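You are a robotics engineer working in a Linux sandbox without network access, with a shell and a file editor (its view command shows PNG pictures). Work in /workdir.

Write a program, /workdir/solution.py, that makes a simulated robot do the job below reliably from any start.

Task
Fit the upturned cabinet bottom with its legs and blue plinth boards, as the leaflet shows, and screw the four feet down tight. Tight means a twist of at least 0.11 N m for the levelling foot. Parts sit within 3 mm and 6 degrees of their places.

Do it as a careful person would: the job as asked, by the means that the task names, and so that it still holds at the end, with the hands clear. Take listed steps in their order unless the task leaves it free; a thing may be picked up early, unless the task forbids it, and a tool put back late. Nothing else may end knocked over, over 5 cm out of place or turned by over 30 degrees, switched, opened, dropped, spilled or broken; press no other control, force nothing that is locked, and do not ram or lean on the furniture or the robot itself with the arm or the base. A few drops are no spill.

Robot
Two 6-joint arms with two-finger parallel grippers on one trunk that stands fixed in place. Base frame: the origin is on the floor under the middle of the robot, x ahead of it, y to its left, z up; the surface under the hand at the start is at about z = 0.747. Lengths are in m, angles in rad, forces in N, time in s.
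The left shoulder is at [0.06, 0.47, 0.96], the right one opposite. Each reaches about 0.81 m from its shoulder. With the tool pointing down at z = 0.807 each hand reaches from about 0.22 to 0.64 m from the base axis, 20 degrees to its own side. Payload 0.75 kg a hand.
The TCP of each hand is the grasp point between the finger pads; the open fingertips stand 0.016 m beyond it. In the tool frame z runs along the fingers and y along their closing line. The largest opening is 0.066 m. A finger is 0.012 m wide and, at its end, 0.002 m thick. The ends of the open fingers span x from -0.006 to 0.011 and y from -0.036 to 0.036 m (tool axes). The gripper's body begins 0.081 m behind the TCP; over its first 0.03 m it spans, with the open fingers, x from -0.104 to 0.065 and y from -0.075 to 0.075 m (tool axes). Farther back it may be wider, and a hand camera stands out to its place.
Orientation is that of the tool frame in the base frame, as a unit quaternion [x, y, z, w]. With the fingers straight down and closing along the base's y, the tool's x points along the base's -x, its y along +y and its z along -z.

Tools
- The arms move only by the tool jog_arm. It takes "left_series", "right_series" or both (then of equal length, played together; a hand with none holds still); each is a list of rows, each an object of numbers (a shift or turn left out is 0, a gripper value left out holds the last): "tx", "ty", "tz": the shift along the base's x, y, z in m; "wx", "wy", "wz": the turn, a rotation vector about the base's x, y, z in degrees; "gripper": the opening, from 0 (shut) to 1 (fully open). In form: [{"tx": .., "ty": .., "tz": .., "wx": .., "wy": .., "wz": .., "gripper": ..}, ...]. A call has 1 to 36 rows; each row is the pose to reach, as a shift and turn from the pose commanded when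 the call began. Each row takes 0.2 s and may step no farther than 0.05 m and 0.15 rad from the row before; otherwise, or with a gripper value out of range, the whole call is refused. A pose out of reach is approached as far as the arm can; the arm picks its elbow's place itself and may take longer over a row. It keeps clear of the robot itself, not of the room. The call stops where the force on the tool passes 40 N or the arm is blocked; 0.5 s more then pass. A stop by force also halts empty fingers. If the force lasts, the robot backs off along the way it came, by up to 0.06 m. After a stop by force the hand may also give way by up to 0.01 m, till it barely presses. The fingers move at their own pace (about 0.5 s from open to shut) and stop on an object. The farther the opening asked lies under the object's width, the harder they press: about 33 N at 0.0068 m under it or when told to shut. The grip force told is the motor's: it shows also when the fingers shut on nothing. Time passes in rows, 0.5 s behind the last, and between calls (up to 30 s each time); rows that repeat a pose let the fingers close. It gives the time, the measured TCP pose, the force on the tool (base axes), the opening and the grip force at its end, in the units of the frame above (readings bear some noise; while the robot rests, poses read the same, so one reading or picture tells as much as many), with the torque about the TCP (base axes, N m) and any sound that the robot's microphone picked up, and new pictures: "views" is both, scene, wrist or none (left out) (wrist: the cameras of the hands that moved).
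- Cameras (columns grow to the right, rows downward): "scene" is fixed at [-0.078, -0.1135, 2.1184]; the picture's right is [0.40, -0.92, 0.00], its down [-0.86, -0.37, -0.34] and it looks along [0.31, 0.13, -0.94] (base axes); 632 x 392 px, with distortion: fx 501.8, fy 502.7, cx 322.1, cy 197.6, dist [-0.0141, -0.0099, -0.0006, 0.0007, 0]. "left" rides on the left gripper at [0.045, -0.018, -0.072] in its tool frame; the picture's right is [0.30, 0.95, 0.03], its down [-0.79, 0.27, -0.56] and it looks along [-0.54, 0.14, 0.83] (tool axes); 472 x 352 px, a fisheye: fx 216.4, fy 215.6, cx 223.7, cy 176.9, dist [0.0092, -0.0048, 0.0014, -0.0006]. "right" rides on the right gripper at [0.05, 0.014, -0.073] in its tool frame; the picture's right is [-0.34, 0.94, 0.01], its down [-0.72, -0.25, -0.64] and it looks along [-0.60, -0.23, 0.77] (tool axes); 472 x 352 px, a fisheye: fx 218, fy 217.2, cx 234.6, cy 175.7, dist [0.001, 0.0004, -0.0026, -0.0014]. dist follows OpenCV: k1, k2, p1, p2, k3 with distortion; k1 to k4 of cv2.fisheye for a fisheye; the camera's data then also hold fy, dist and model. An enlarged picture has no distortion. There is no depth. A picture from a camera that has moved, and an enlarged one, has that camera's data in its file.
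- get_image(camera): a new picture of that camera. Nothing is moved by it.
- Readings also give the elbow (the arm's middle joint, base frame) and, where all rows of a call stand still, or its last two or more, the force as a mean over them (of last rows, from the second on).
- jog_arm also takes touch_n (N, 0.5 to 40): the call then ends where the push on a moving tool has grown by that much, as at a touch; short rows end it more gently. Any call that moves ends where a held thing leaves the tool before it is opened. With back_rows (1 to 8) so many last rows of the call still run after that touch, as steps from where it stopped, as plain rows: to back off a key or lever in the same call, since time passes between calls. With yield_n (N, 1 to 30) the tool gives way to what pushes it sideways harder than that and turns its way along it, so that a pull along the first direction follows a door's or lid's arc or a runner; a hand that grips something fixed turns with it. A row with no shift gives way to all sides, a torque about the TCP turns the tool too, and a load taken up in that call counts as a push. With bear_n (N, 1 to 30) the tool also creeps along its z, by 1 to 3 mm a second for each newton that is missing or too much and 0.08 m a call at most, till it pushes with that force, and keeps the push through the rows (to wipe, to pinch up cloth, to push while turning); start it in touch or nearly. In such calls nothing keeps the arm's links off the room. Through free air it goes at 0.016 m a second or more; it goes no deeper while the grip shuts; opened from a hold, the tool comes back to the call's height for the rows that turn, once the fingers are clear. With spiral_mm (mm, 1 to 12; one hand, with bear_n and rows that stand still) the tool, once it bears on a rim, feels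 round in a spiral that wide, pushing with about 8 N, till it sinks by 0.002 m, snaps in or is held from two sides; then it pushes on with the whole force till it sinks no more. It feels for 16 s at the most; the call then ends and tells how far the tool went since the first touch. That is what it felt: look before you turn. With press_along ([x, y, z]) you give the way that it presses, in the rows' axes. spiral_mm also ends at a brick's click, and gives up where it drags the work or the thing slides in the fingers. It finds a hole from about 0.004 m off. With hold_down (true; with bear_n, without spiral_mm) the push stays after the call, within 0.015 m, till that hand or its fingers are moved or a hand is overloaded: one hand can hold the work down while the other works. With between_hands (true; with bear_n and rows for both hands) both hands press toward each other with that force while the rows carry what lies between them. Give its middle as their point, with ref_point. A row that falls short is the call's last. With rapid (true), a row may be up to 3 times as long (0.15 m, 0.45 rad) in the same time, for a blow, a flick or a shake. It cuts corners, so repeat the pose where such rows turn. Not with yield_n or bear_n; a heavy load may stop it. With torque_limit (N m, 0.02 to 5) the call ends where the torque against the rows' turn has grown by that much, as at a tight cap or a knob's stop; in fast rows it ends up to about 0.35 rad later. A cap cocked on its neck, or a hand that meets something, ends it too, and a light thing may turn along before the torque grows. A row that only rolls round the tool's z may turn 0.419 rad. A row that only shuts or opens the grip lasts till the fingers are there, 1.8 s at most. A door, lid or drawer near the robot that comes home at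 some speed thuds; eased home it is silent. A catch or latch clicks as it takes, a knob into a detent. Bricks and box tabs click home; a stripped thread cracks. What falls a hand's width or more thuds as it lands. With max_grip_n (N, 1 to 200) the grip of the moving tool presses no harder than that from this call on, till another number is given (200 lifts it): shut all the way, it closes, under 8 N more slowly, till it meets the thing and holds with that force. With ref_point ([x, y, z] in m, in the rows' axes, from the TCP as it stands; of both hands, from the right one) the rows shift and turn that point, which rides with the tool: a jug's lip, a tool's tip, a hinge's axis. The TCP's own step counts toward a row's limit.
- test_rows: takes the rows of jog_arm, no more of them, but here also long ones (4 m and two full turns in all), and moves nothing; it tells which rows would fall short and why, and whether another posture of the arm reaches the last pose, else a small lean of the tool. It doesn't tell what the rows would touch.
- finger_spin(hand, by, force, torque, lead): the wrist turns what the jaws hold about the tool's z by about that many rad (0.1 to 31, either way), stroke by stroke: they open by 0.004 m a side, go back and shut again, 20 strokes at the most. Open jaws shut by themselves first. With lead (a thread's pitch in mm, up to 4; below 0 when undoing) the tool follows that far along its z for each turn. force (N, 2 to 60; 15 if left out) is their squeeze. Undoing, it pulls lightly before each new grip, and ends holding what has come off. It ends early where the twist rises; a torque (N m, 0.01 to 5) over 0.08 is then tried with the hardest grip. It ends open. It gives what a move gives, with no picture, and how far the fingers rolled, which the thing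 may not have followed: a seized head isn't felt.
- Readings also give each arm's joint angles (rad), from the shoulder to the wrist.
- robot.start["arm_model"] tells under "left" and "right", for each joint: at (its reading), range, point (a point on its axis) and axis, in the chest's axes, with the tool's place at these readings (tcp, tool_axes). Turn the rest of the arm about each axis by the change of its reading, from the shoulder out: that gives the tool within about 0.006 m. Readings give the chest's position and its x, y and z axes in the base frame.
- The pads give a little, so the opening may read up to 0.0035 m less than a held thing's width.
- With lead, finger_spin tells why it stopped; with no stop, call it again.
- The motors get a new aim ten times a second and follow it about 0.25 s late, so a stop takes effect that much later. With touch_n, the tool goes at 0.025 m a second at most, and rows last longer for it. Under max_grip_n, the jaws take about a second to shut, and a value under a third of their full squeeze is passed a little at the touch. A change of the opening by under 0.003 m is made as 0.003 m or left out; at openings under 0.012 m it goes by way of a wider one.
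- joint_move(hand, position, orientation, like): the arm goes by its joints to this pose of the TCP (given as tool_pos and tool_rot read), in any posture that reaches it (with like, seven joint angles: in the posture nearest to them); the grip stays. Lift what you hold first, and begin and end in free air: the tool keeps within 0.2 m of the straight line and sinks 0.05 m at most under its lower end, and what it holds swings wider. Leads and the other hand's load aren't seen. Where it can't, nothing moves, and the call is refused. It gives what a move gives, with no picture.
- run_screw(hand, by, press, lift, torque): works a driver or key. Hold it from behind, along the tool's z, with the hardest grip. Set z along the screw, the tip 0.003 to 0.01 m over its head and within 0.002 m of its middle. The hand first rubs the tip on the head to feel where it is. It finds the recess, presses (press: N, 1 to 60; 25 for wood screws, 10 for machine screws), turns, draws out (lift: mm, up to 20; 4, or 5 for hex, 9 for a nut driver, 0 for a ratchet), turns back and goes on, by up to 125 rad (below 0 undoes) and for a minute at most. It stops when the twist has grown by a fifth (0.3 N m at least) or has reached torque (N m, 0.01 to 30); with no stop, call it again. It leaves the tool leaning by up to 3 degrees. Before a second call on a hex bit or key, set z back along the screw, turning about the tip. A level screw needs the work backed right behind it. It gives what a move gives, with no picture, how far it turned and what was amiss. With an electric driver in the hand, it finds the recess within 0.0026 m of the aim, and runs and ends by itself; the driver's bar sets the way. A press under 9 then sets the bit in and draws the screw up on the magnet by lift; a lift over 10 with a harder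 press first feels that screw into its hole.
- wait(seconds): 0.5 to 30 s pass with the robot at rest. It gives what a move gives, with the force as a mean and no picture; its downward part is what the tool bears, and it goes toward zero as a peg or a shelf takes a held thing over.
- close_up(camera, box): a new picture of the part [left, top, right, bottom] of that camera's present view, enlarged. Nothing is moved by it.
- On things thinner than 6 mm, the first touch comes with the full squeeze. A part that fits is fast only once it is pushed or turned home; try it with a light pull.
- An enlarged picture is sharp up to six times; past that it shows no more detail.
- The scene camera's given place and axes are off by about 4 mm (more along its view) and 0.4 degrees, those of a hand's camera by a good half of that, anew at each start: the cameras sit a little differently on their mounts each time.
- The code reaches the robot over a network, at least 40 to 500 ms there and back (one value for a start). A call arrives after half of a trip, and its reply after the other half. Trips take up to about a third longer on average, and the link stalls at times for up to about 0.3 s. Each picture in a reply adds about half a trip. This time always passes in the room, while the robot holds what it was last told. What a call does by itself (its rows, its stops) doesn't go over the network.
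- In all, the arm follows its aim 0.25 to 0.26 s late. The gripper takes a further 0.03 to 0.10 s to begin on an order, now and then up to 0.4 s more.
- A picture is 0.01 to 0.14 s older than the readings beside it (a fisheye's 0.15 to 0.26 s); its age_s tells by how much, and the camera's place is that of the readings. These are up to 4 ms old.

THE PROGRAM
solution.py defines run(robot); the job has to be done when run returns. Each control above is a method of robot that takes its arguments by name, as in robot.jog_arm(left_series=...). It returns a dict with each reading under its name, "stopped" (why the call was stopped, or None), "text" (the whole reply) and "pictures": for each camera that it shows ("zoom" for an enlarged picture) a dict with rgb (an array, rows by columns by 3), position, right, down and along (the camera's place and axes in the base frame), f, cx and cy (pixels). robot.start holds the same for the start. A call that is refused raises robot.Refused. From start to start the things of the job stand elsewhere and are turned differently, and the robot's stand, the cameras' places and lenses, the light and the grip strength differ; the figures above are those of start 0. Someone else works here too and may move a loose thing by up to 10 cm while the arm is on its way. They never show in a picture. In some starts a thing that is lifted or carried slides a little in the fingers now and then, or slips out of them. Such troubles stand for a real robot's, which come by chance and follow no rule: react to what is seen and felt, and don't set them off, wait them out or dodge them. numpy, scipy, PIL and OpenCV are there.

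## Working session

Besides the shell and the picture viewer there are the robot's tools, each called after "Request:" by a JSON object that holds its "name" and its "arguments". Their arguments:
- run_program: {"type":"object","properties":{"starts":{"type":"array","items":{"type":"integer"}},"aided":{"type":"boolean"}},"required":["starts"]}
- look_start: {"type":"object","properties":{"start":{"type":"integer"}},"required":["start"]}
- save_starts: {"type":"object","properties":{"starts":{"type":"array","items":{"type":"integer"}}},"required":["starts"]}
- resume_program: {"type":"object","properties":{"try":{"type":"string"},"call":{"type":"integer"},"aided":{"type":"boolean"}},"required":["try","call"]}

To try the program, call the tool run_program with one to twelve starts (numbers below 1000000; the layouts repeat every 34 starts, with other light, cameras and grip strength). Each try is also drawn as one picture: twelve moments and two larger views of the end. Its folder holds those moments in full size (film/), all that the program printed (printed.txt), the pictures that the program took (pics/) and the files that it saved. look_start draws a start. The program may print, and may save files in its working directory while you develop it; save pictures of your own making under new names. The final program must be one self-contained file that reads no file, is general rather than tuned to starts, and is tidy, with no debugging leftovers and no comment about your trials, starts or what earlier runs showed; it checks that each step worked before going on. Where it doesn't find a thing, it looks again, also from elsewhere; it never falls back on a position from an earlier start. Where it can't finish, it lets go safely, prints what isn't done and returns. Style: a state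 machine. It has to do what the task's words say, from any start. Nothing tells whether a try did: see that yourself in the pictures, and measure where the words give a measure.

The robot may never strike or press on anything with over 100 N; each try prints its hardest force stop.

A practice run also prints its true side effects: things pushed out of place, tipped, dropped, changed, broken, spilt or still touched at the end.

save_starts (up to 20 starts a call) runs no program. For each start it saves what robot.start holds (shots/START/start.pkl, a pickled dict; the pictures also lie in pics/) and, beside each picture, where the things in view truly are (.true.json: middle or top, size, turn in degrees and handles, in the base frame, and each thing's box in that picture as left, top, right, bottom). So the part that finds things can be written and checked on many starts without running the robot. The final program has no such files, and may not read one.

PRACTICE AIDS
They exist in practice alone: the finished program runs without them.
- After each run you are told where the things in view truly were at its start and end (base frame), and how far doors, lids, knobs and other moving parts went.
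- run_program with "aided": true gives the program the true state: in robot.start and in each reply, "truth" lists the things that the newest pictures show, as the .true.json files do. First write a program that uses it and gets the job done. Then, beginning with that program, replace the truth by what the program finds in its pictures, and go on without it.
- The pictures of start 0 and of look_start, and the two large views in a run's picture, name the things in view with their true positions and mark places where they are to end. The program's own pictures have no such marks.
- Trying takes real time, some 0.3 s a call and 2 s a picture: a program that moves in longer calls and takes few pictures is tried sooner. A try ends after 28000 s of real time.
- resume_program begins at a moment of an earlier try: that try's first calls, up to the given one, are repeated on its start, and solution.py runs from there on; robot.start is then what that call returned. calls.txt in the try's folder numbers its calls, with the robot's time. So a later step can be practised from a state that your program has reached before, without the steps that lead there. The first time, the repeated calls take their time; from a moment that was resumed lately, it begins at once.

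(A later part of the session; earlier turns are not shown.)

```bash
cd /workdir && cat src/d_kin.py src/f_plan.py
```

```text
# ---------------------------------------------------------------- the arms' kinematics

class Chain:
    """One arm. Its angles are heading, shoulder lift, elbow bend, forearm roll, wrist bend and spin."""

    SOFTNESS = np.array([3.2, 3.2, 2.4, 14, 9.5, 14]) * 1e-3

    def __init__(self, model, chest):
        points = np.array(model['point']) + chest
        self.shoulder = points[1]
        self.upper = norm(points[3] - points[1])
        self.fore = norm(points[5] - points[3])
        self.hand = norm(np.array(model['tcp']) + chest - points[5])
        self.reach = self.upper + self.fore - 6 * MM
        self.low = np.array([-2.6, -0.6, 0.0, -1.9, 0.3, -2.95])
        self.high = np.array([2.6, 2.6, 2.6, 1.9, 2.1, 2.95])

    def wrist(self, T):
        return T[..., :3, 3] - self.hand * T[..., :3, 2]

    def angles(self, T):
        """Inverse kinematics with the elbow up; a pose out of reach gets the stretched arm."""
        w = self.wrist(T) - self.shoulder
        a, b = self.upper, self.fore
        d = np.clip(norm(w), 0.05, a + b - 1e-6)
        head = heading(w)
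        bend = np.arccos((d * d - a * a - b * b) / (2 * a * b))
        lift = np.arctan2(w[..., 2], norm(w[..., :2])) + np.arctan2(b * np.sin(bend), a + b * np.cos(bend))
        forearm = rot(head[..., None] * Z) @ rot((bend - lift)[..., None] * Y)
        M = np.swapaxes(forearm, -1, -2) @ T[..., :3, :3]
        pitch = np.arccos(np.clip(M[..., 0, 2], -1, 1))
        roll = np.arctan2(M[..., 1, 2], -M[..., 2, 2])
        spin = np.arctan2(M[..., 0, 1], -M[..., 0, 0])
        return np.stack([head, lift, bend, roll, pitch, spin], -1)

    def links(self, q):
        """The frames at the six joints, their axes, and the tool's pose."""
        q = np.asarray(q, float)
        frames, axes = [], []
        T = shift(self.shoulder)
        for i, (length, axis) in enumerate(((0, Z), (0, -Y), (self.upper, Y), (self.fore, X), (0, Y), (0, X))):
            T = T @ shift(length * X) @ turn(q[..., i, None] * axis)
            frames.append(T)
            axes.append(T[..., :3, :3] @ axis)
        return np.stack(frames, -3), np.stack(axes, -2), T @ shift(self.hand * X) @ turn(np.pi / 2 * Y)

    def tool(self, q):
        return self.links(q)[2]

    def sag(self, q):
        """How far the arm's own weight pulls each joint from its command."""
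        frames, axes, T = self.links(q)
        joints = frames[..., :3, 3]
        masses = ((0.8, 1, (joints[..., 1, :] + joints[..., 2, :]) / 2),
                  (0.6, 2, (joints[..., 2, :] + joints[..., 3, :]) / 2),
                  (0.9, 5, at(T, (-0.01, 0, -0.11))))
        torque = sum(mass * (np.arange(6) <= last) * (np.cross(p[..., None, :] - joints, -9.8 * Z) * axes).sum(-1)
                     for mass, last, p in masses)
        return torque * self.SOFTNESS

    def levers(self, T, point):
        """How a point of the tool moves with each joint."""
        frames, axes, T = self.links(self.angles(T))
        return np.cross(axes, at(T, point) - frames[:, :3, 3])

    def wrist_step(self, T, point, error, way):
        """The turns of the wrist's joints that undo an error across the way and about it."""
        axes = self.links(self.angles(T))[1]
        slope = np.c_[np.cross(way, self.levers(T, point)), axes @ way][3:].T
        return np.r_[0, 0, 0, np.linalg.lstsq(slope, np.r_[np.cross(way, error[:3]), error[3:] @ way], rcond=None)[0]]

    def slack(self, T):
        """How far, in metres of reach, a pose lies inside what the arm can do."""
        q = self.angles(T)
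        limits = 0.2 * np.minimum(q - self.low, self.high - q)[..., [0, 1, 3, 4, 5]].min(-1)
        distance = norm(self.wrist(T) - self.shoulder)
        return np.minimum(np.minimum(self.reach - distance, distance - 0.2), limits)


SLIDE = covariance([15 * MM, 15 * MM, MM], [0.004, 0.004, 0.05])


class Calibration:
    """Kalman filter for what lies between an arm's readings and the world that the cameras see.

    The state holds the joints' offsets, the pose of the stand, that of the camera on its
    bracket, and a remainder that only lasts while the arm stays where it is."""

    LASTING = np.r_[0.025, 0.015, 0.015, 0.045, 0.045, 0.04, [7 * MM] * 3, [0.007] * 3, [3 * MM] * 3, [0.004] * 3]
    PASSING = np.array([1.5, 1.5, 2.0, 4.0, 4.0, 5.0]) * 1e-3
    PIVOT = np.array([0.45, 0.1, 0.78])

    def __init__(self, chain, mount):
        self.chain, self.mount, self.prior = chain, mount, np.r_[self.LASTING, self.PASSING]
        self.reset()

    def remount(self, mount):
        self.mount, self.prior[12:15] = mount, 0.4 * MM
        self.reset()

    def reset(self):
        self.state = np.zeros(24)
        self.spread = np.diag(self.prior ** 2)

    def tool(self, reading, state=None):
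        x = self.state if state is None else state
        q = self.chain.angles(reading)
        T = self.chain.tool(q + x[..., :6] + x[..., 18:]) @ inv(self.chain.tool(q)) @ reading
        return nudge(T, x[..., 6:12], self.PIVOT)

    def bracket(self, state=None):
        return nudge(self.mount, (self.state if state is None else state)[..., 12:18])

    def camera(self, reading, state=None):
        return self.tool(reading, state) @ self.bracket(state)

    def reading_for(self, T, rounds=4):
        reading = T
        for _ in range(rounds):
            reading = reading @ inv(self.tool(reading)) @ T
        return reading

    def moved(self, joint_change):
        keep = np.r_[np.ones(18), np.full(6, np.exp(-norm(joint_change) / 0.5 - 0.02))]
        self.state = self.state * keep
        self.spread = self.spread * np.outer(keep, keep)
        self.spread[18:, 18:] += np.diag(self.PASSING ** 2 * (1 - keep[18:] ** 2))

    def loosen(self):
        """Allows for the kit having slid on the table."""
        self.spread[6:12, 6:12] += SLIDE

    def slope(self, reading, pivot):
        cameras = self.camera(reading, self.state + 1e-5 * np.eye(24))
        return gap(self.camera(reading), cameras, pivot).T / 1e-5

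    def doubt(self, reading, pivot):
        """The covariance of where the camera sees a thing at the pivot."""
        H = self.slope(reading, pivot)
        return H @ self.spread @ H.T

    def update(self, reading, camera, noise, pivot):
        """Takes in a measured pose of the camera; gives the surprise in standard deviations."""
        start = self.state
        for _ in range(3):
            H = self.slope(reading, pivot)
            expected = H @ self.spread @ H.T + noise
            gain = self.spread @ H.T @ np.linalg.inv(expected)
            surprise = gap(self.camera(reading), camera, pivot) + H @ (self.state - start)
            self.state = start + gain @ surprise
        self.spread = (np.eye(24) - gain @ H) @ self.spread
        self.spread = (self.spread + self.spread.T) / 2
        return np.linalg.solve(np.linalg.cholesky(expected), surprise)


# ---------------------------------------------------------------- room to move, grasps and regrasps

FULL_TURN = np.arange(0, 360, 4) * DEG


class Terrain:
    """A map of heights that tells how far points are from whatever stands on the table."""

    CELL = 1.5 * MM
    CORNER = np.array([0.05, -0.75])
    RADII = np.array([0, 1, 2, 3, 4, 6, 8, 11]) * CELL

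    def __init__(self, solids, ground):
        self.height = np.full((620, 1100), ground, np.float32)
        for T, half, is_round in zip(solids.T, solids.half, solids.is_round):
            extent = abs(T[:2, :3]) @ half
            low, high = self._cells(T[:2, 3] - extent), self._cells(T[:2, 3] + extent) + 1
            window = self.height[low[0]:high[0], low[1]:high[1]]
            xy = (np.stack(np.indices(window.shape), -1) + low) * self.CELL + self.CORNER
            p, up = (xy - T[:2, 3]) @ T[:2, :3], np.where(abs(T[2, :3]) < 1e-6, 1e-6, T[2, :3])
            a, b = (-half - 0.3 * MM - p) / up, (half + 0.3 * MM - p) / up
            top = np.maximum(a, b).min(-1)
            hit = np.minimum(a, b).max(-1) < top
            if is_round and abs(up[2]) > 0.98:
                hit &= norm(p[..., :2]) < half[0] + MM
            np.maximum(window, np.where(hit, top + T[2, 3], 0), out=window, casting='unsafe')
        sizes = np.rint(2 * self.RADII / self.CELL).astype(int) + 1
        self.grown = np.stack([cv2.dilate(self.height, cv2.getStructuringElement(cv2.MORPH_ELLIPSE, (n, n)))
                               for n in sizes], -1)

    def _cells(self, xy):
        return np.clip(np.rint((xy - self.CORNER) / self.CELL).astype(int), 0, np.array(self.height.shape) - 1)

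    def heights(self, points):
        ij = self._cells(points[..., :2])
        return self.grown[ij[..., 0], ij[..., 1]]

    def clearance(self, points):
        above = points[..., 2:].astype(np.float32) - self.heights(points)
        beside = np.sqrt((np.maximum(above, 0) ** 2 + self.RADII.astype(np.float32) ** 2).min(-1))
        return np.where(above[..., 0] < 0, above[..., 0], beside)


def hand_points(width):
    """Points on the fingers and the gripper's body, and the room that each of them needs."""
    points = []
    for z in np.array([16, 10, 3, -5, -14, -24, -35, -47, -60, -75]) * MM:
        x0, x1, thick = finger_section(max(z, -60 * MM))
        points += [(x, side * (width / 2 + y), z) for x in (x0, (x0 + x1) / 2, x1)
                   for y in (0, thick) for side in (-1, 1)]
    for x0, x1, y, z0, z1 in np.array([(-35, 35, 75, -111, -81), (-104, -35, 35, -150, -81),
                                       (35, 68, 33, -111, -59), (-38, 38, 38, -230, -150)]) * MM:
        xs, ys = (np.linspace(a, b, int((b - a) / 0.017) + 2) for a, b in ((x0, x1), (-y, y)))
        points += [(a, b, z1) for a in xs for b in ys]
        points += [(a, b, z0) for a in (x0, x1) for b in (-y, 0, y)]
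    points = np.array(points)
    return points, np.interp(-points[:, 2], [-0.016, 0.03, 0.07], [1.0 * MM, 2.0 * MM, 5 * MM])


def way_in(T):
    """The steepest way down that lies in the plane of the finger pads."""
    return unit(T[2, 1] * T[:3, 1] - Z)


class Grasps:
    """The ways to hold one kind of part: the tool's poses in the part's frame, and their costs."""

    def __init__(self, kind, shape, k):
        d, pad = DIM, np.array([2, 0, 12] if kind == 'foot' else [3, 0, 7]) * MM
        if kind == 'socket':
            width, axes, spots = 2 * d['cup'], (X, Y), [((0, 0, 17.5), 0)]
        elif kind == 'leg':
            width, axes, spots = 2 * d['leg'], (X, Y), [((0, 0, 54), 0), ((0, 0, 38), 0.5), ((0, 0, 17), 0.8)]
        elif kind == 'foot':
            width, spots = 2 * d['foot_r'], [((0, 0, 6), 0)]
            axes = [rot(i * np.pi / 12 * Z) @ X for i in range(12)]
        else:
            offsets = (0, 15, 30) if kind == 'short' else (0, 20, 40, 75, 105)
            width, axes = 2 * d['board'], (Y,)
            spots = [((s * x, 0, 53), (x / 45) ** 2) for x in offsets for s in ((-1, 1) if x else (1,))]
        self.width = width * k * MM
        self.opening = min(self.width + 16 * MM, FULL_OPEN)
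        poses, costs = [], []
        leans = np.arange(-180, 180, 7.5) if kind in ('socket', 'leg', 'foot') else np.arange(-60, 61, 7.5)
        for (spot, cost), axis, side, lean in itertools.product(spots, axes, (-1, 1), leans):
            R = np.c_[np.cross(side * axis, -Z), side * axis, -Z] @ rot(lean * DEG * Y)
            poses.append(pose(R, np.array(spot) * k * MM - R @ pad))
            costs.append(cost)
        poses = np.array(poses)
        clear = shape.solids.distance(apply(poses, hand_points(self.width + 3 * MM)[0])).min(1) > 0.5 * MM
        self.poses, self.costs = poses[clear], np.array(costs)[clear]


def pose_costs(arm, tools, terrain, opening, rise=0.05):
    """How awkward it is for an arm to bring its open hand to each of these poses from so far above."""
    shape, tools = tools.shape[:-2], tools.reshape(-1, 4, 4)
    costs = np.full(len(tools), np.inf)
    lean = np.arccos(np.clip(-tools[:, 2, 2], -1, 1))
    index = np.flatnonzero((lean < 62 * DEG) & (abs(tools[:, 2, 1]) < 0.8)
                           & (norm(arm.chain.wrist(tools) - arm.chain.shoulder) < arm.chain.reach + 0.03))
    if not len(index):
        return costs.reshape(shape)
    readings = arm.calibration.reading_for(tools[index], rounds=1)
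    slack = np.minimum(arm.chain.slack(readings), arm.chain.slack(shift(rise * Z) @ readings) + 3 * MM)
    spin = arm.chain.angles(readings)[:, 5]
    index, spin, slack = index[slack > 0], spin[slack > 0], slack[slack > 0]
    points, needs = hand_points(opening)
    room = np.concatenate([np.zeros(0)] + [(terrain.clearance(apply(tools[index[i:i + 2000]], points)) - needs).min(1)
                                           for i in range(0, len(index), 2000)])
    costs[index] = np.where(room < 0, np.inf, (lean[index] / (30 * DEG)) ** 2 + 0.03 * spin ** 2
                            + 2 * np.maximum(1 - room / (4 * MM), 0) ** 2 + 2 * np.maximum(1 - slack / 0.015, 0) ** 2)
    return costs.reshape(shape)


class Move:
    """One arm takes a part with this grasp and puts it at the goal; final tells a place from a stop on the way."""

    def __init__(self, cost, arm, grasp, goal, final):
        self.cost, self.arm, self.grasp, self.goal, self.final = cost, arm, grasp, goal, final


def cost_table(arms, grasps, poses, terrain, opening, rise=0.05):
    """A row of costs for each pose of a part, with a column for each arm and grasp."""
    tools = poses[:, None] @ grasps.poses
    return np.hstack([pose_costs(arm, tools, terrain, opening, rise) + grasps.costs / 2 for arm in arms])


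def plan_move(arms, grasps, start, goals, ends, stops=(), between=None, tolls=None):
    """The first move of the cheapest way to one of the goals, if need be by way of stops.

    start, ends and between are the cost tables of the part's present pose, the goals and the stops."""
    poses, onward = goals, 1.5 * ends
    if len(stops):
        remaining = np.full(len(between), np.inf)
        for _ in range(3):
            by_grasp = np.minimum(onward.min(0), (between + remaining[:, None]).min(0))
            remaining = (between + by_grasp).min(1) + tolls
        poses, onward = np.r_[goals, stops], np.r_[onward, between + remaining[:, None]]
    i, j = np.unravel_index((onward + start).argmin(), onward.shape)
    count = len(grasps.poses)
    return Move(onward[i, j] + start[j], arms[j // count], grasps.poses[j % count], poses[i], i < len(goals))


def sweep(T, axis, angles):
    """The poses that T passes in turning clockwise about the upright line through a point."""
    return nudge(T, np.outer(angles, np.r_[0, 0, 0, -Z]), axis)


def run_lengths(good):
    """For each place round a circle: how many good places follow one another from there on."""
    return np.cumprod([np.roll(good, -i, 0) for i in range(len(good))], 0).sum(0)


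def stroke_lengths(arm, tools, terrain, opening):
    """For each pose of a sweep: through how many of the poses the hand can turn on from there."""
    return run_lengths(np.isfinite(pose_costs(arm, tools, terrain, opening, 0.035)) & (arm.slack(tools) > 4 * MM))


def plan_stroke(arms, grasps, T, seat, terrain):
    """The grasp from which a foot that stands in its leg can be turned farthest."""
    moves = []
    for arm, grasp in itertools.product(arms, grasps.poses[(grasps.poses[:, 0, 1] > 0.999) & (grasps.poses[:, 2, 2] < -0.5)]):
        tools = sweep(seat @ grasp, seat[:3, 3], FULL_TURN)
        lengths = stroke_lengths(arm, tools, terrain, grasps.opening)
        cost = (1 + (np.arccos(min(1, -grasp[2, 2])) / (40 * DEG)) ** 2) / lengths.max() if lengths.max() > 5 else np.inf
        moves.append(Move(cost, arm, inv(pose(T[:3, :3], seat[:3, 3])) @ tools[lengths.argmax()], seat, True))
    return min(moves, key=lambda move: move.cost)


def resting_places(kind, shape, P, k, terrain, lying):
    """Free places on the kit board where a part can be put down, and the cost of using each."""
    flat = [(np.eye(3), 0.0 if kind != 'socket' else 3.0)]
    if lying and kind in ('leg', 'foot'):
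        flat.append((rot(np.pi / 2 * X), 1.0))
    yaws = np.arange(0, 360, 30) * DEG
    spots = [(x, y) for x in range(-360, 361, 16) for y in (-120, -60, -20, 0, 20, 60, 114, 145, 176)]
    points = thin(shape.points, 120)
    poses, costs = [], []
    for (R, cost), level in itertools.product(flat, (0, MAT_Z)):
        turned = shape.points @ R.T
        low = turned[:, 2].min()
        sole = thin(shape.points[turned[:, 2] < low + 2.5 * MM], 16)
        centre = (turned.min(0) + turned.max(0)) / 2 * [1, 1, 0] + low * Z
        local = pose(t=np.c_[spots, np.full(len(spots), level)] * k * MM)[:, None] @ turn(np.outer(yaws, Z))
        T = (P @ local @ pose(R, -centre)).reshape(-1, 4, 4)
        ground = (T @ np.r_[sole[0], 1])[:, 2, None]
        body = apply(T, points)
        free = (terrain.heights(body)[..., 4] < np.maximum(body[..., 2] - 4 * MM, ground + 3 * MM)).all(1)
        borne = (terrain.heights(apply(T, sole * 1.3))[..., 0] > ground - 3 * MM).all(1)
        poses.append(T[free & borne])
        costs.append(np.full(len(poses[-1]), cost))
    if kind == 'socket':
        T = np.array([P @ pose(rot(yaw * Z), np.array([x, 145, -4]) * k * MM)
                      for x in range(-120, 121, 15) for yaw in (0, np.pi)])
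        free = (terrain.heights(apply(T, points))[..., 4] < T[:, 2, 3, None] + 3 * MM).all(1)
        poses.append(T[free])
        costs.append(np.zeros(free.sum()))
    poses, costs = np.concatenate(poses), np.concatenate(costs)
    index = np.argsort(norm(poses[:, :2, 3] - [0.33, 0]) + np.random.default_rng(0).uniform(0, 0.25, len(poses))
                       + 0.02 * costs)[:160]
    return poses[index], costs[index] + 3.0
```

```bash
cd /workdir && cat src/b_shapes.py src/g_find.py
```

```text
# ---------------------------------------------------------------- models of the kit

DARK, GREY, BLUE, PLY, WHITE, ANY = range(6)

# The kit's proportions in millimetres. Its true size is measured at run time.
DIM = dict(
    panel_x=135.15, panel_y=88.2, panel_z=16.0, leg_x=75.0, leg_y=38.15, dowel_x=16.0, hole_r=3.93,
    flange_x=22.95, flange_y=19.98, flange_z=3.8, cup=16.8, cup_in=13.46, cup_z=26.0, floor_z=4.0,
    dowel_r=3.6, dowel_z=10.0,
    leg=12.88, leg_z=69.85, bore_r=8.3,
    foot_r=21.03, lobe=0.62, foot_z=11.8, disc_r=14.73, stem_r=7.0, stem_z=14.1,
    long_x=126.75, board=5.98, board_z=69.7, groove_x=112.1, groove=6.5, groove_y=2.1,
    collar_y=30.08, collar=17.18, collar_in=13.91, collar_low=37.9, collar_high=49.6,
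    short_x=64.95)
LOBES = 14


class Shape:
    """A rigid model: its solids, points along its edges and points on its faces.

    An edge row holds point, tangent, the normals of the two faces and whether it
    only shows as an outline. A face row holds point, normal and material."""

    def __init__(self, solids=Solids(), edges=np.zeros((0, 13)), faces=np.zeros((0, 7))):
        self.solids, self.edges, self.faces = solids, edges, faces

    def __add__(self, other):
        return Shape(self.solids + other.solids, np.r_[self.edges, other.edges],
                     np.r_[self.faces, other.faces])

    def moved(self, T):
        edges, faces = self.edges.copy(), self.faces.copy()
        for rows, count in ((edges, 4), (faces, 2)):
            for i in range(count):
                rows[:, 3 * i:3 * i + 3] = rows[:, 3 * i:3 * i + 3] @ T[:3, :3].T
            rows[:, :3] += T[:3, 3]
        return Shape(self.solids.moved(T), edges, faces)

    def scaled(self, k):
        edges, faces = self.edges.copy(), self.faces.copy()
        edges[:, :3] *= k
        faces[:, :3] *= k
        return Shape(self.solids.scaled(k), edges, faces)

    def fused(self):
        """Without the edges and faces that vanish where the solids meet."""
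        p, a, b = self.edges[:, :3], self.edges[:, 6:9], self.edges[:, 9:12]
        filled = [self.solids.distance(p + 0.2 * (i * a + j * b)) < 0
                  for i, j in ((1, 1), (1, -1), (-1, 1))]
        square = abs(a).max(1) * abs(b).max(1) - abs((a * b).sum(1)) > 0.999
        keep = ~square | ~np.any(filled, 0)
        free = self.solids.distance(self.faces[:, :3] + 0.3 * self.faces[:, 3:6]) > 0
        return Shape(self.solids, self.edges[keep], self.faces[free])

    def middle(self):
        return (self.faces[:, :3].min(0) + self.faces[:, :3].max(0)) / 2

    def points(self):
        return np.r_[self.edges[:, :3], self.faces[:, :3]]

    def corners(self):
        return self.points[np.unique((self.points @ all_ways(60).T).argmax(0))]


def rows_of(*columns):
    count = len(columns[0])
    return np.hstack([np.broadcast_to(np.asarray(c, float), (count, np.shape(c)[-1] if np.ndim(c) else 1))
                      for c in columns])


def spaced(a, b, pitch):
    n = max(1, round(abs(b - a) / pitch))
    return a + (b - a) * (np.arange(n) + 0.5) / n


def block(low, high, paint, pitch=2.3):
    """A box; paint gives one material, or those of its -x, +x, -y, +y, -z and +z faces."""
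    ends = np.sort([low, high], 0).T
    paint = np.broadcast_to(paint, 6)
    axes = np.eye(3)
    edges, faces = [], []
    for i, j, k in ((0, 1, 2), (1, 2, 0), (2, 0, 1)):
        for a, b in itertools.product((0, 1), repeat=2):
            p = np.outer(spaced(*ends[i], pitch), axes[i]) + ends[j, a] * axes[j] + ends[k, b] * axes[k]
            edges.append(rows_of(p, axes[i], (2 * a - 1) * axes[j], (2 * b - 1) * axes[k], 0))
        for a in (0, 1):
            p = np.array([ends[i, a] * axes[i] + u * axes[j] + v * axes[k]
                          for u in spaced(*ends[j], 2.4 * pitch) for v in spaced(*ends[k], 2.4 * pitch)])
            faces.append(rows_of(p, (2 * a - 1) * axes[i], paint[2 * i + a]))
    return Shape(Solids.box(low, high), np.vstack(edges), np.vstack(faces))


def frame(centre, outer, inner, z0, z1, paint):
    """Four walls round a square opening."""
    walls = Shape()
    for s in (-1, 1):
        walls += block((s * inner, -outer, z0), (s * outer, outer, z1), paint)
        walls += block((-inner, s * inner, z0), (inner, s * outer, z1), paint)
    return walls.moved(shift(centre))


def outline(radius, count):
    """Points, tangents and outward normals of a closed curve round the z axis."""
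    a = (np.arange(count) + 0.5) * 2 * np.pi / count

    def curve(t):
        return np.c_[np.cos(t), np.sin(t), 0 * t] * np.reshape(radius(t) if callable(radius) else radius, (-1, 1))
    tangent = unit(curve(a + 1e-4) - curve(a - 1e-4))
    return curve(a), tangent, np.cross(tangent, Z)


def circle(radius, z, count=24):
    """The edge of a hole or of a patch in a face that looks up."""
    p, tangent, _ = outline(radius, count)
    return Shape(edges=rows_of(p + z * Z, tangent, Z, Z, 0))


def patch(radii, z, normal, paint):
    p = np.vstack([outline(r, max(3, round(1.3 * r)))[0] for r in radii])
    return Shape(faces=rows_of(p + z * Z, normal, paint))


def drum(radius, core, z0, z1, count, rims):
    """The dark side of a cylinder, with a rim at the ends named in rims (-1, 1)."""
    p, tangent, normal = outline(radius, count)
    edges = [rows_of(p + (z1 if s > 0 else z0) * Z, tangent, normal, s * Z, 0) for s in rims]
    before, after = unit(normal + np.roll(normal, 1, 0)), unit(normal + np.roll(normal, -1, 0))
    edges += [rows_of(p + z * Z, Z, before, after, 1) for z in spaced(z0, z1, 2.3)]
    faces = [rows_of(p[::3] + z * Z, normal[::3], DARK) for z in spaced(z0, z1, 6)]
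    return Shape(Solids.box((-core, -core, z0), (core, core, z1), True), np.vstack(edges), np.vstack(faces))


def build_shapes(d):
    """All parts in millimetres, each with its origin on the face that it sits on."""
    panel = block((-d['panel_x'], -d['panel_y'], -d['panel_z']), (d['panel_x'], d['panel_y'], 0),
                  [ANY] * 5 + [WHITE], 4)
    panel.edges = panel.edges[panel.edges[:, 2] > -0.01]
    for i, j, k in itertools.product((-1, 1), repeat=3):
        panel += circle(d['hole_r'], 0, 16).moved(shift((i * d['leg_x'] + k * d['dowel_x'], j * d['leg_y'], 0)))

    socket = block((-d['flange_x'], -d['flange_y'], 0), (d['flange_x'], d['flange_y'], d['flange_z']), DARK)
    socket = (socket + frame((0, 0, 0), d['cup'], d['cup_in'], d['flange_z'], d['cup_z'], DARK)).fused()
    for s in (-1, 1):
        dowel = drum(d['dowel_r'], d['dowel_r'], -d['dowel_z'] + 2, 0, 18, ())
        socket += (dowel + patch([1], -d['dowel_z'], -Z, DARK)).moved(shift(s * d['dowel_x'] * X))

    leg = block((-d['leg'], -d['leg'], 0), (d['leg'], d['leg'], d['leg_z']), GREY)
    leg.faces = leg.faces[(leg.faces[:, 5] < 0.5) | (norm(leg.faces[:, :2]) > d['bore_r'] + 2)]
    leg += circle(d['bore_r'], d['leg_z']) + patch([2, 4, 5], d['leg_z'], Z, DARK)

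    foot = drum(lambda a: d['foot_r'] + d['lobe'] * np.cos(LOBES * a), d['foot_r'] - d['lobe'],
                0, d['foot_z'], 6 * LOBES, (-1, 1))
    foot += drum(d['stem_r'], d['stem_r'], -d['stem_z'], 0, 24, (-1,)) + circle(d['disc_r'], d['foot_z'], 40)
    foot += patch([3, 7, 11], d['foot_z'], Z, GREY) + patch([16], d['foot_z'], Z, DARK)
    foot += patch([11, 16], 0, -Z, DARK) + patch([4], -d['stem_z'], -Z, DARK)

    t, top, paint = d['board'], d['board_z'], [PLY, PLY, BLUE, ANY, PLY, PLY]
    near, far = d['groove_x'] - d['groove'], d['groove_x'] + d['groove']
    long = block((-d['long_x'], -t, 0), (d['long_x'], d['groove_y'], top), paint, 4)
    for x0, x1 in ((-d['long_x'], -far), (-near, near), (far, d['long_x'])):
        long += block((x0, d['groove_y'], 0), (x1, t, top), paint, 4)
    for s in (-1, 1):
        x, y = s * d['leg_x'], d['collar_y']
        long += frame((x, y, 0), d['collar'], d['collar_in'], d['collar_low'], d['collar_high'], DARK)
        long += block((x - d['collar'], t, d['collar_low']), (x + d['collar'], y - d['collar'], d['collar_high']), DARK)

    short = block((-d['short_x'], -t, 0), (d['short_x'], t, top), [PLY, PLY, BLUE, BLUE, PLY, PLY], 3)
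    return dict(panel=panel, socket=socket, leg=leg, foot=foot, long=long.fused(), short=short)


MAT_Z, TABLE_Z = -16, -27.5


def kit_fittings():
    """The kit board with its trays and pegs, in the panel's frame (+y toward the robot)."""
    boxes = [(-380, 380, -140, 190, MAT_Z), (-135, 135, -88, 88, 0),
             (-144, 144, 128, 136, -4), (-144, 144, 154, 162, -4),
             (-221, -179, -86, 162, -2), (-288, -256, -89, 160, 2)]
    boxes += [(i * 110, i * 146, j * 63, j * 99, -2) for i in (-1, 1) for j in (-1, 1)]
    boxes += [(x - 4, x + 4, y - 8, y + 8, 8) for x in (-329, -350) for y in (135, 66, -25, -94)]
    boxes += [(x - 5, x + 5, y - 8, y + 8, 16) for x in (212, 232, 302, 322) for y in (130, -65)]
    return sum((Solids.box((x0, y0, TABLE_Z), (x1, y1, top)) for x0, x1, y0, y1, top in boxes), Solids())


def leaflet():
    return Solids.box((-235, -4, 0), (235, 0, 380)).moved(pose(rot(38 * DEG * X), (0, -150, TABLE_Z)))


# ---------------------------------------------------------------- finding the panel and the parts

def find_panel(view, shape, level):
    """The panel's pose: a pale rectangle with its holes, sought in the picture as seen from above."""
    pitch, k = 3 * MM, shape.solids.half[0, 0] / DIM['panel_x']
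    x, y = np.meshgrid(np.arange(0.05, 0.9, pitch), np.arange(-0.5, 0.7, pitch), indexing='ij')
    ground = np.stack([x, y, np.full_like(x, level)], -1)
    uv = view.project(ground)
    valid = (view.usable(uv) & (view.sample(view.hidden_by(view.fingers).astype(np.float32), uv) == 0)).astype(np.float32)
    top = view.sample(view.tone, uv)
    pale = np.log(np.maximum(1.5 * top.min(-1) - 0.5 * top.max(-1), 0) + 30)
    cells = np.stack(np.meshgrid(*[np.arange(-62, 63) * pitch / k] * 2, indexing='ij'), -1)

    def mean(image, region):
        region = region.astype(np.float32) / region.sum()
        share = cv2.filter2D(valid, -1, region, borderType=cv2.BORDER_CONSTANT)
        return cv2.filter2D(image * valid, -1, region, borderType=cv2.BORDER_CONSTANT) / np.maximum(share, 0.01), share

    yaws = np.arange(0, 180, 3) * DEG
    scores = []
    for yaw in yaws:
        outside = (abs(cells @ rot(yaw * Z)[:2, :2]) - [DIM['panel_x'], DIM['panel_y']]).max(-1)
        inner, shown = mean(pale, outside < -16)
        scatter = np.sqrt(np.maximum(mean(pale ** 2, outside < -16)[0] - inner ** 2, 0))
        border, share = mean(pale, (outside > 4) & (outside < 24))
        scores.append(np.where(np.minimum(share, shown) > 0.55, (inner - border) / (scatter + 0.1), -1))
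    best, which = np.max(scores, 0), np.argmax(scores, 0)
    peaks = np.argwhere(best == cv2.dilate(best, np.ones((15, 15))))
    peaks = peaks[np.argsort(-best[tuple(peaks.T)])[:3]]
    spread = covariance([10 * MM, 10 * MM, 15 * MM], [0.05, 0.05, 0.04])
    fits = [search(shape, pose(rot(yaws[which[i, j]] * Z), ground[i, j]), [view], spread, tries=20000)
            for i, j in peaks if best[i, j] >= best.max() / 2]
    return max(fits, key=lambda fit: fit.score * min(1, fit.count / 200), default=Fit(pose()))


# Brightness, blueness and greenness of each material, as logarithms against the kit board:
# on an upright face, on one that looks up, and their spread.
PAINTS = np.array([[(-0.95, 0.07, -0.050), (-0.45, 0.12, -0.070), (0.36, 0.10, 0.040)],
                   [(-0.20, 0.15, -0.060), (0.25, 0.21, -0.080), (0.25, 0.08, 0.035)],
                   [(-0.58, 0.43, -0.040), (-0.10, 0.52, -0.040), (0.28, 0.15, 0.045)],
                   [(-0.22, -0.16, -0.030), (0.55, -0.07, -0.060), (0.28, 0.10, 0.035)]])
WAYS = all_ways(200)


class Template:
    """What a part shows toward each direction: points on its edges, on its faces and just beside it."""

    def __init__(self, shape):
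        self.middle = shape.middle
        self.materials = np.intersect1d(shape.faces[:, 6], range(4)).astype(int)
        solids, rng = shape.solids, np.random.default_rng(0)
        cloud = rng.uniform(shape.points.min(0), shape.points.max(0), (400, 3))
        self.core = cloud[solids.distance(cloud) < 0][:14]
        grown = Solids(solids.T, solids.half + 2.5 * MM, solids.is_round)
        edges, faces, beside = [], [], []
        for way in WAYS:
            eye = self.middle + 0.4 * way
            shown = shape.edges[seen_edges(shape, pose(), eye), :6]
            runs = unit(np.cross(shown[:, 3:], way))
            edges.append(self.draw(shown, ((runs @ runs.T) ** 12).sum(1) ** -0.8, 96))
            shown = shape.faces[seen_faces(shape, pose(), eye)]
            faces.append(self.draw(shown, abs(shown[:, 3:6] @ way), 64))
            ring = (edges[-1][:, :3] + 6 * MM * unit(np.cross(rng.normal(size=(3, 96, 3)), way))).reshape(-1, 3)
            beside.append(thin(ring[~grown.hide(eye, 2 * ring - eye)], 24, True))
        self.edges, self.faces, self.beside = np.array(edges), np.array(faces), np.array(beside)

    @staticmethod
    def draw(rows, weights, count):
        return rows[np.searchsorted(np.cumsum(weights) / weights.sum(), (np.arange(count) + 0.5) / count)]


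class Scout:
    """Seeks parts in views whose cameras are known, by their edges and colours."""

    CELL = 6 * MM
    WORTH = dict(long=2.2, short=1.2, leg=1.0, socket=0.9, foot=1.0)

    def __init__(self, kit, views, spot=None, radius=0.0):
        self.kit, self.views = kit, views
        self.low, self.high = np.array([-0.56, -0.26, -0.03]), np.array([0.56, 0.3, 0.11])
        if spot is not None:
            self.low[:2], self.high[:2] = at(inv(kit.P), spot)[:2] + [[-radius], [radius]]
        self.rng = np.random.default_rng(len(views))
        self.free, self.paints = [], []
        for view in views:
            free = ~(view.blind | view.hidden_by(view.fingers))
            self.free.append(np.pad(free, 1))
            self.paints.append(np.pad(self.paint_maps(view, free), ((1, 1), (1, 1), (0, 2), (0, 0))))

    def paint_maps(self, view, free):
        """For each material, upright and looking up: the log odds that a pixel shows it."""
        uv = np.stack(np.indices(free.shape)[::-1], -1)
        x, y, _ = np.moveaxis(apply(inv(self.kit.P), view.on_level(uv, self.kit.point(0, 0, MAT_Z)[2])), -1, 0) / MM
        tone = np.log(view.tone + 5) @ np.array([[1 / 3, -1, -0.5], [1 / 3, 0, 1], [1 / 3, 1, -0.5]], np.float32)
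        area = free & (abs(x) < 480) & (abs(y - 25) < 220)
        mat = tone[area & (abs(x) < 350) & (abs(y - 25) < 150) & ((abs(x) > 145) | (abs(y) > 100))]
        maps = np.zeros(free.shape + (4, 2), np.float32)
        if len(mat) > 500:
            tone = tone - np.median(mat[mat[:, 2] > np.median(mat[:, 2])], 0) + [0, 0, 0.015]
            for material, up in np.ndindex(4, 2):
                like = np.exp(-0.5 * norm((tone - PAINTS[material, up]) / PAINTS[material, 2]) ** 2)
                maps[..., material, up] = np.log(0.1 + like / (like[area].mean() + 0.1 * like + 1e-3))
        return maps

    def explain(self, solids):
        """Takes the pixels that these solids cover out of the search."""
        for view, free in zip(self.views, self.free):
            free[1:-1, 1:-1] &= ~view.hidden_by(solids)

    def evidence(self, kind, poses, tolerance=1):
        """How well the views bear out a part at each pose; tolerance is in pixels."""
        template = self.kit.template(kind)
        total, seen = np.zeros((2, len(poses)))
        for view, free, paint in zip(self.views, self.free, self.paints):
            uv = view.project(at(poses, template.middle))
            index = np.flatnonzero((abs(uv - view.size / 2) < view.size / 2 + 20).all(1))
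            T = poses[index]
            sight = at(inv(T), view.eye) - template.middle
            way, weight = (sight @ WAYS.T).argmax(1), np.minimum(0.4 / norm(sight), 1) ** 2
            edges, faces, beside = (rows[way, ::tolerance] for rows in (template.edges, template.faces, template.beside))
            votes, cells = edge_votes(view, edges, T, tolerance)
            lines = ((votes - 0.36 - 0.05 * tolerance) * free[cells]).mean(1)
            seen[index] += weight * free[cells].mean(1)
            cells = view.cells(view.project(apply(T, faces[..., :3])))
            up = (faces[..., 3:6] * T[:, None, 2, :3]).sum(2) > 0.45
            colours = (paint[cells + (faces[..., 6].astype(int), up.astype(int))] * free[cells]).mean(1)
            cells = view.cells(view.project(apply(T, beside)))
            spill = (paint[cells][:, :, template.materials].max((2, 3), initial=0) * free[cells]).mean(1)
            total[index] += weight * np.maximum(5 * lines + 0.6 * colours - 0.8 * spill, -0.6)
        sunk = self.kit.depth_in_ground(apply(poses, self.kit.shapes[kind].corners)).max(1)
        return (2 * total / np.sqrt(seen + 0.5) - 0.6 * (poses[:, 2, 2] < 0.9999)
                - np.maximum(sunk - 3 * MM * tolerance, 0) / (5 * MM) - self.kit.letdowns_near(kind, poses))

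    def seeds(self, kind, tilted, count):
        """Random poses of a part at rest, where the pictures show its colours."""
        kit, template, rng = self.kit, self.kit.template(kind), self.rng
        grid = np.stack(np.meshgrid(*map(np.arange, self.low, self.high, [self.CELL] * 3), indexing='ij'), -1)
        points = apply(kit.P, grid.reshape(-1, 3))
        votes = -9.0 * kit.leaflet.hide(kit.point(0, 0, 400), points)
        for view, free, paint in zip(self.views, self.free, self.paints):
            odds = cv2.GaussianBlur(paint[:, :, template.materials].max((2, 3), initial=-1.5) * free, (0, 0), 2)
            votes += odds[view.cells(view.project(points))]
        votes = np.clip(votes, -3, 2.5).reshape(grid.shape[:3])
        weights = np.exp(np.minimum(votes[:, :, 2:12].max(2), 2.5)).ravel()
        n = 12 * count
        centres = grid[:, :, 0].reshape(-1, 3)[rng.choice(len(weights), n, p=weights / weights.sum())]
        axes = np.eye(3)[rng.integers(1 + (kind == 'socket'), size=n)]
        R = rot(rng.uniform(-np.pi, np.pi, (n, 1)) * Z) @ rot(tilted * rng.uniform(-np.pi, np.pi, (n, 1)) * axes)
        centres[:, 2] = rng.uniform(TABLE_Z, 0, n) * MM - (R[:, 2] @ (kit.shapes[kind].corners - template.middle).T).min(1)
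        poses = pose(R, centres - R @ template.middle)
        cells = np.clip(np.rint((apply(poses, template.core) - self.low) / self.CELL).astype(int), 0, np.array(votes.shape) - 1)
        scores = votes[tuple(cells.T)].mean(0)
        _, place = np.unique(np.rint(centres[:, :2] / 0.015) @ [1000, 1], return_inverse=True)
        order = np.lexsort((-scores, place))
        rank = np.arange(n) - np.searchsorted(place[order], place[order])
        return kit.P @ poses[order[np.argsort(rank / (0.002 * count) - scores[order])[:count]]]

    def distinct(self, kind, poses, scores, count, each):
        """The best poses, of which only so many may lie at one place."""
        order = np.argsort(-scores)[:10 * count + 3000]
        centres = at(poses[order], self.kit.shapes[kind].middle)
        chosen = []
        while len(order) and len(chosen) < count:
            near = norm(centres - centres[0]) < 0.02
            chosen += list(order[near][:each])
            order, centres = order[~near], centres[~near]
        return poses[chosen]

    def climb(self, kind, poses, rounds):
        """Improves poses by random steps; those that stand upright stay so."""
        shape = self.kit.shapes[kind]
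        swing = min(0.3, 0.012 / norm(shape.corners - shape.middle).max())
        scatter = np.array([1.5 * MM / swing, 5 * MM, 4 * MM, 0.3, swing, swing])
        for tolerance, size, count, each in rounds:
            poses = self.distinct(kind, poses, self.evidence(kind, poses, tolerance), count, each)
            steps = self.rng.normal(size=(24, len(poses), 6)) * scatter * size * (self.rng.random((24, len(poses), 6)) < 0.6)
            steps[:2] = 0
            steps[1, :, 5] = np.pi / 2
            steps[:, poses[:, 2, 2] > 0.9999, 3:5] = 0
            poses = (poses @ nudge(pose(), steps.reshape(-1, 6), shape.middle).reshape(24, -1, 4, 4)).reshape(-1, 4, 4)
        return self.distinct(kind, poses, self.evidence(kind, poses), 12, 1)

    def candidates(self, kind, tilted):
        in_slots = [shift(height * MM * Z) @ self.kit.homes(slot)[0] for slot in self.kit.slots
                    if slot.kind == kind and not slot.done for height in np.arange(0, slot.depth, 3)]
        return self.climb(kind, np.r_[self.seeds(kind, tilted, 30000 if tilted else 15000), in_slots],
                          ((3, 1, 200, 10), (2, 0.6, 100, 6), (2, 0.5, 60, 4), (1, 0.3, 40, 3), (1, 0.2, 24, 2)))

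    def polish(self, kind, T):
        """The best pose of a part that lies about here, upright or not."""
        middle = self.kit.shapes[kind].middle
        steps = self.rng.normal(size=(3000, 6)) * [5 * MM, 5 * MM, 8 * MM, 0.5, 0.5, 0.5]
        steps[1500:, 3:] = np.outer(self.rng.uniform(-np.pi, np.pi, 1500), T[:3, 0])
        rounds = ((2, 0.8, 20, 20), (1, 0.5, 12, 12)) + ((1, 0.3, 6, 6), (1, 0.15, 4, 4)) * 2
        best = np.array([self.climb(kind, poses, rounds)[0] for poses in (T[None], nudge(T, steps, at(T, middle)))])
        return best[self.evidence(kind, best).argmax()]

    def find(self, wanted):
        """Up to the wanted number of parts of each kind: the clear ones first, then those that lie askew."""
        wanted, found = dict(wanted), []
        for tilts, least in (((0,), 3.5), ((0, 1), 2.2)):
            pool = {kind: np.concatenate([self.candidates(kind, t) for t in tilts]) for kind in wanted if wanted[kind]}
            while any(wanted.values()):
                scores = {kind: self.evidence(kind, pool[kind]) for kind in wanted if wanted[kind]}
                scores = {kind: s for kind, s in scores.items() if s.max() > least}
                if not scores:
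                    break
                kind = max(scores, key=lambda kind: self.WORTH[kind] * scores[kind].max())
                T = self.polish(kind, pool[kind][scores[kind].argmax()])
                found.append(Part(kind, T, self.evidence(kind, T[None])[0]))
                self.explain(self.kit.shapes[kind].solids.moved(T))
                wanted[kind] -= 1
        return found
```

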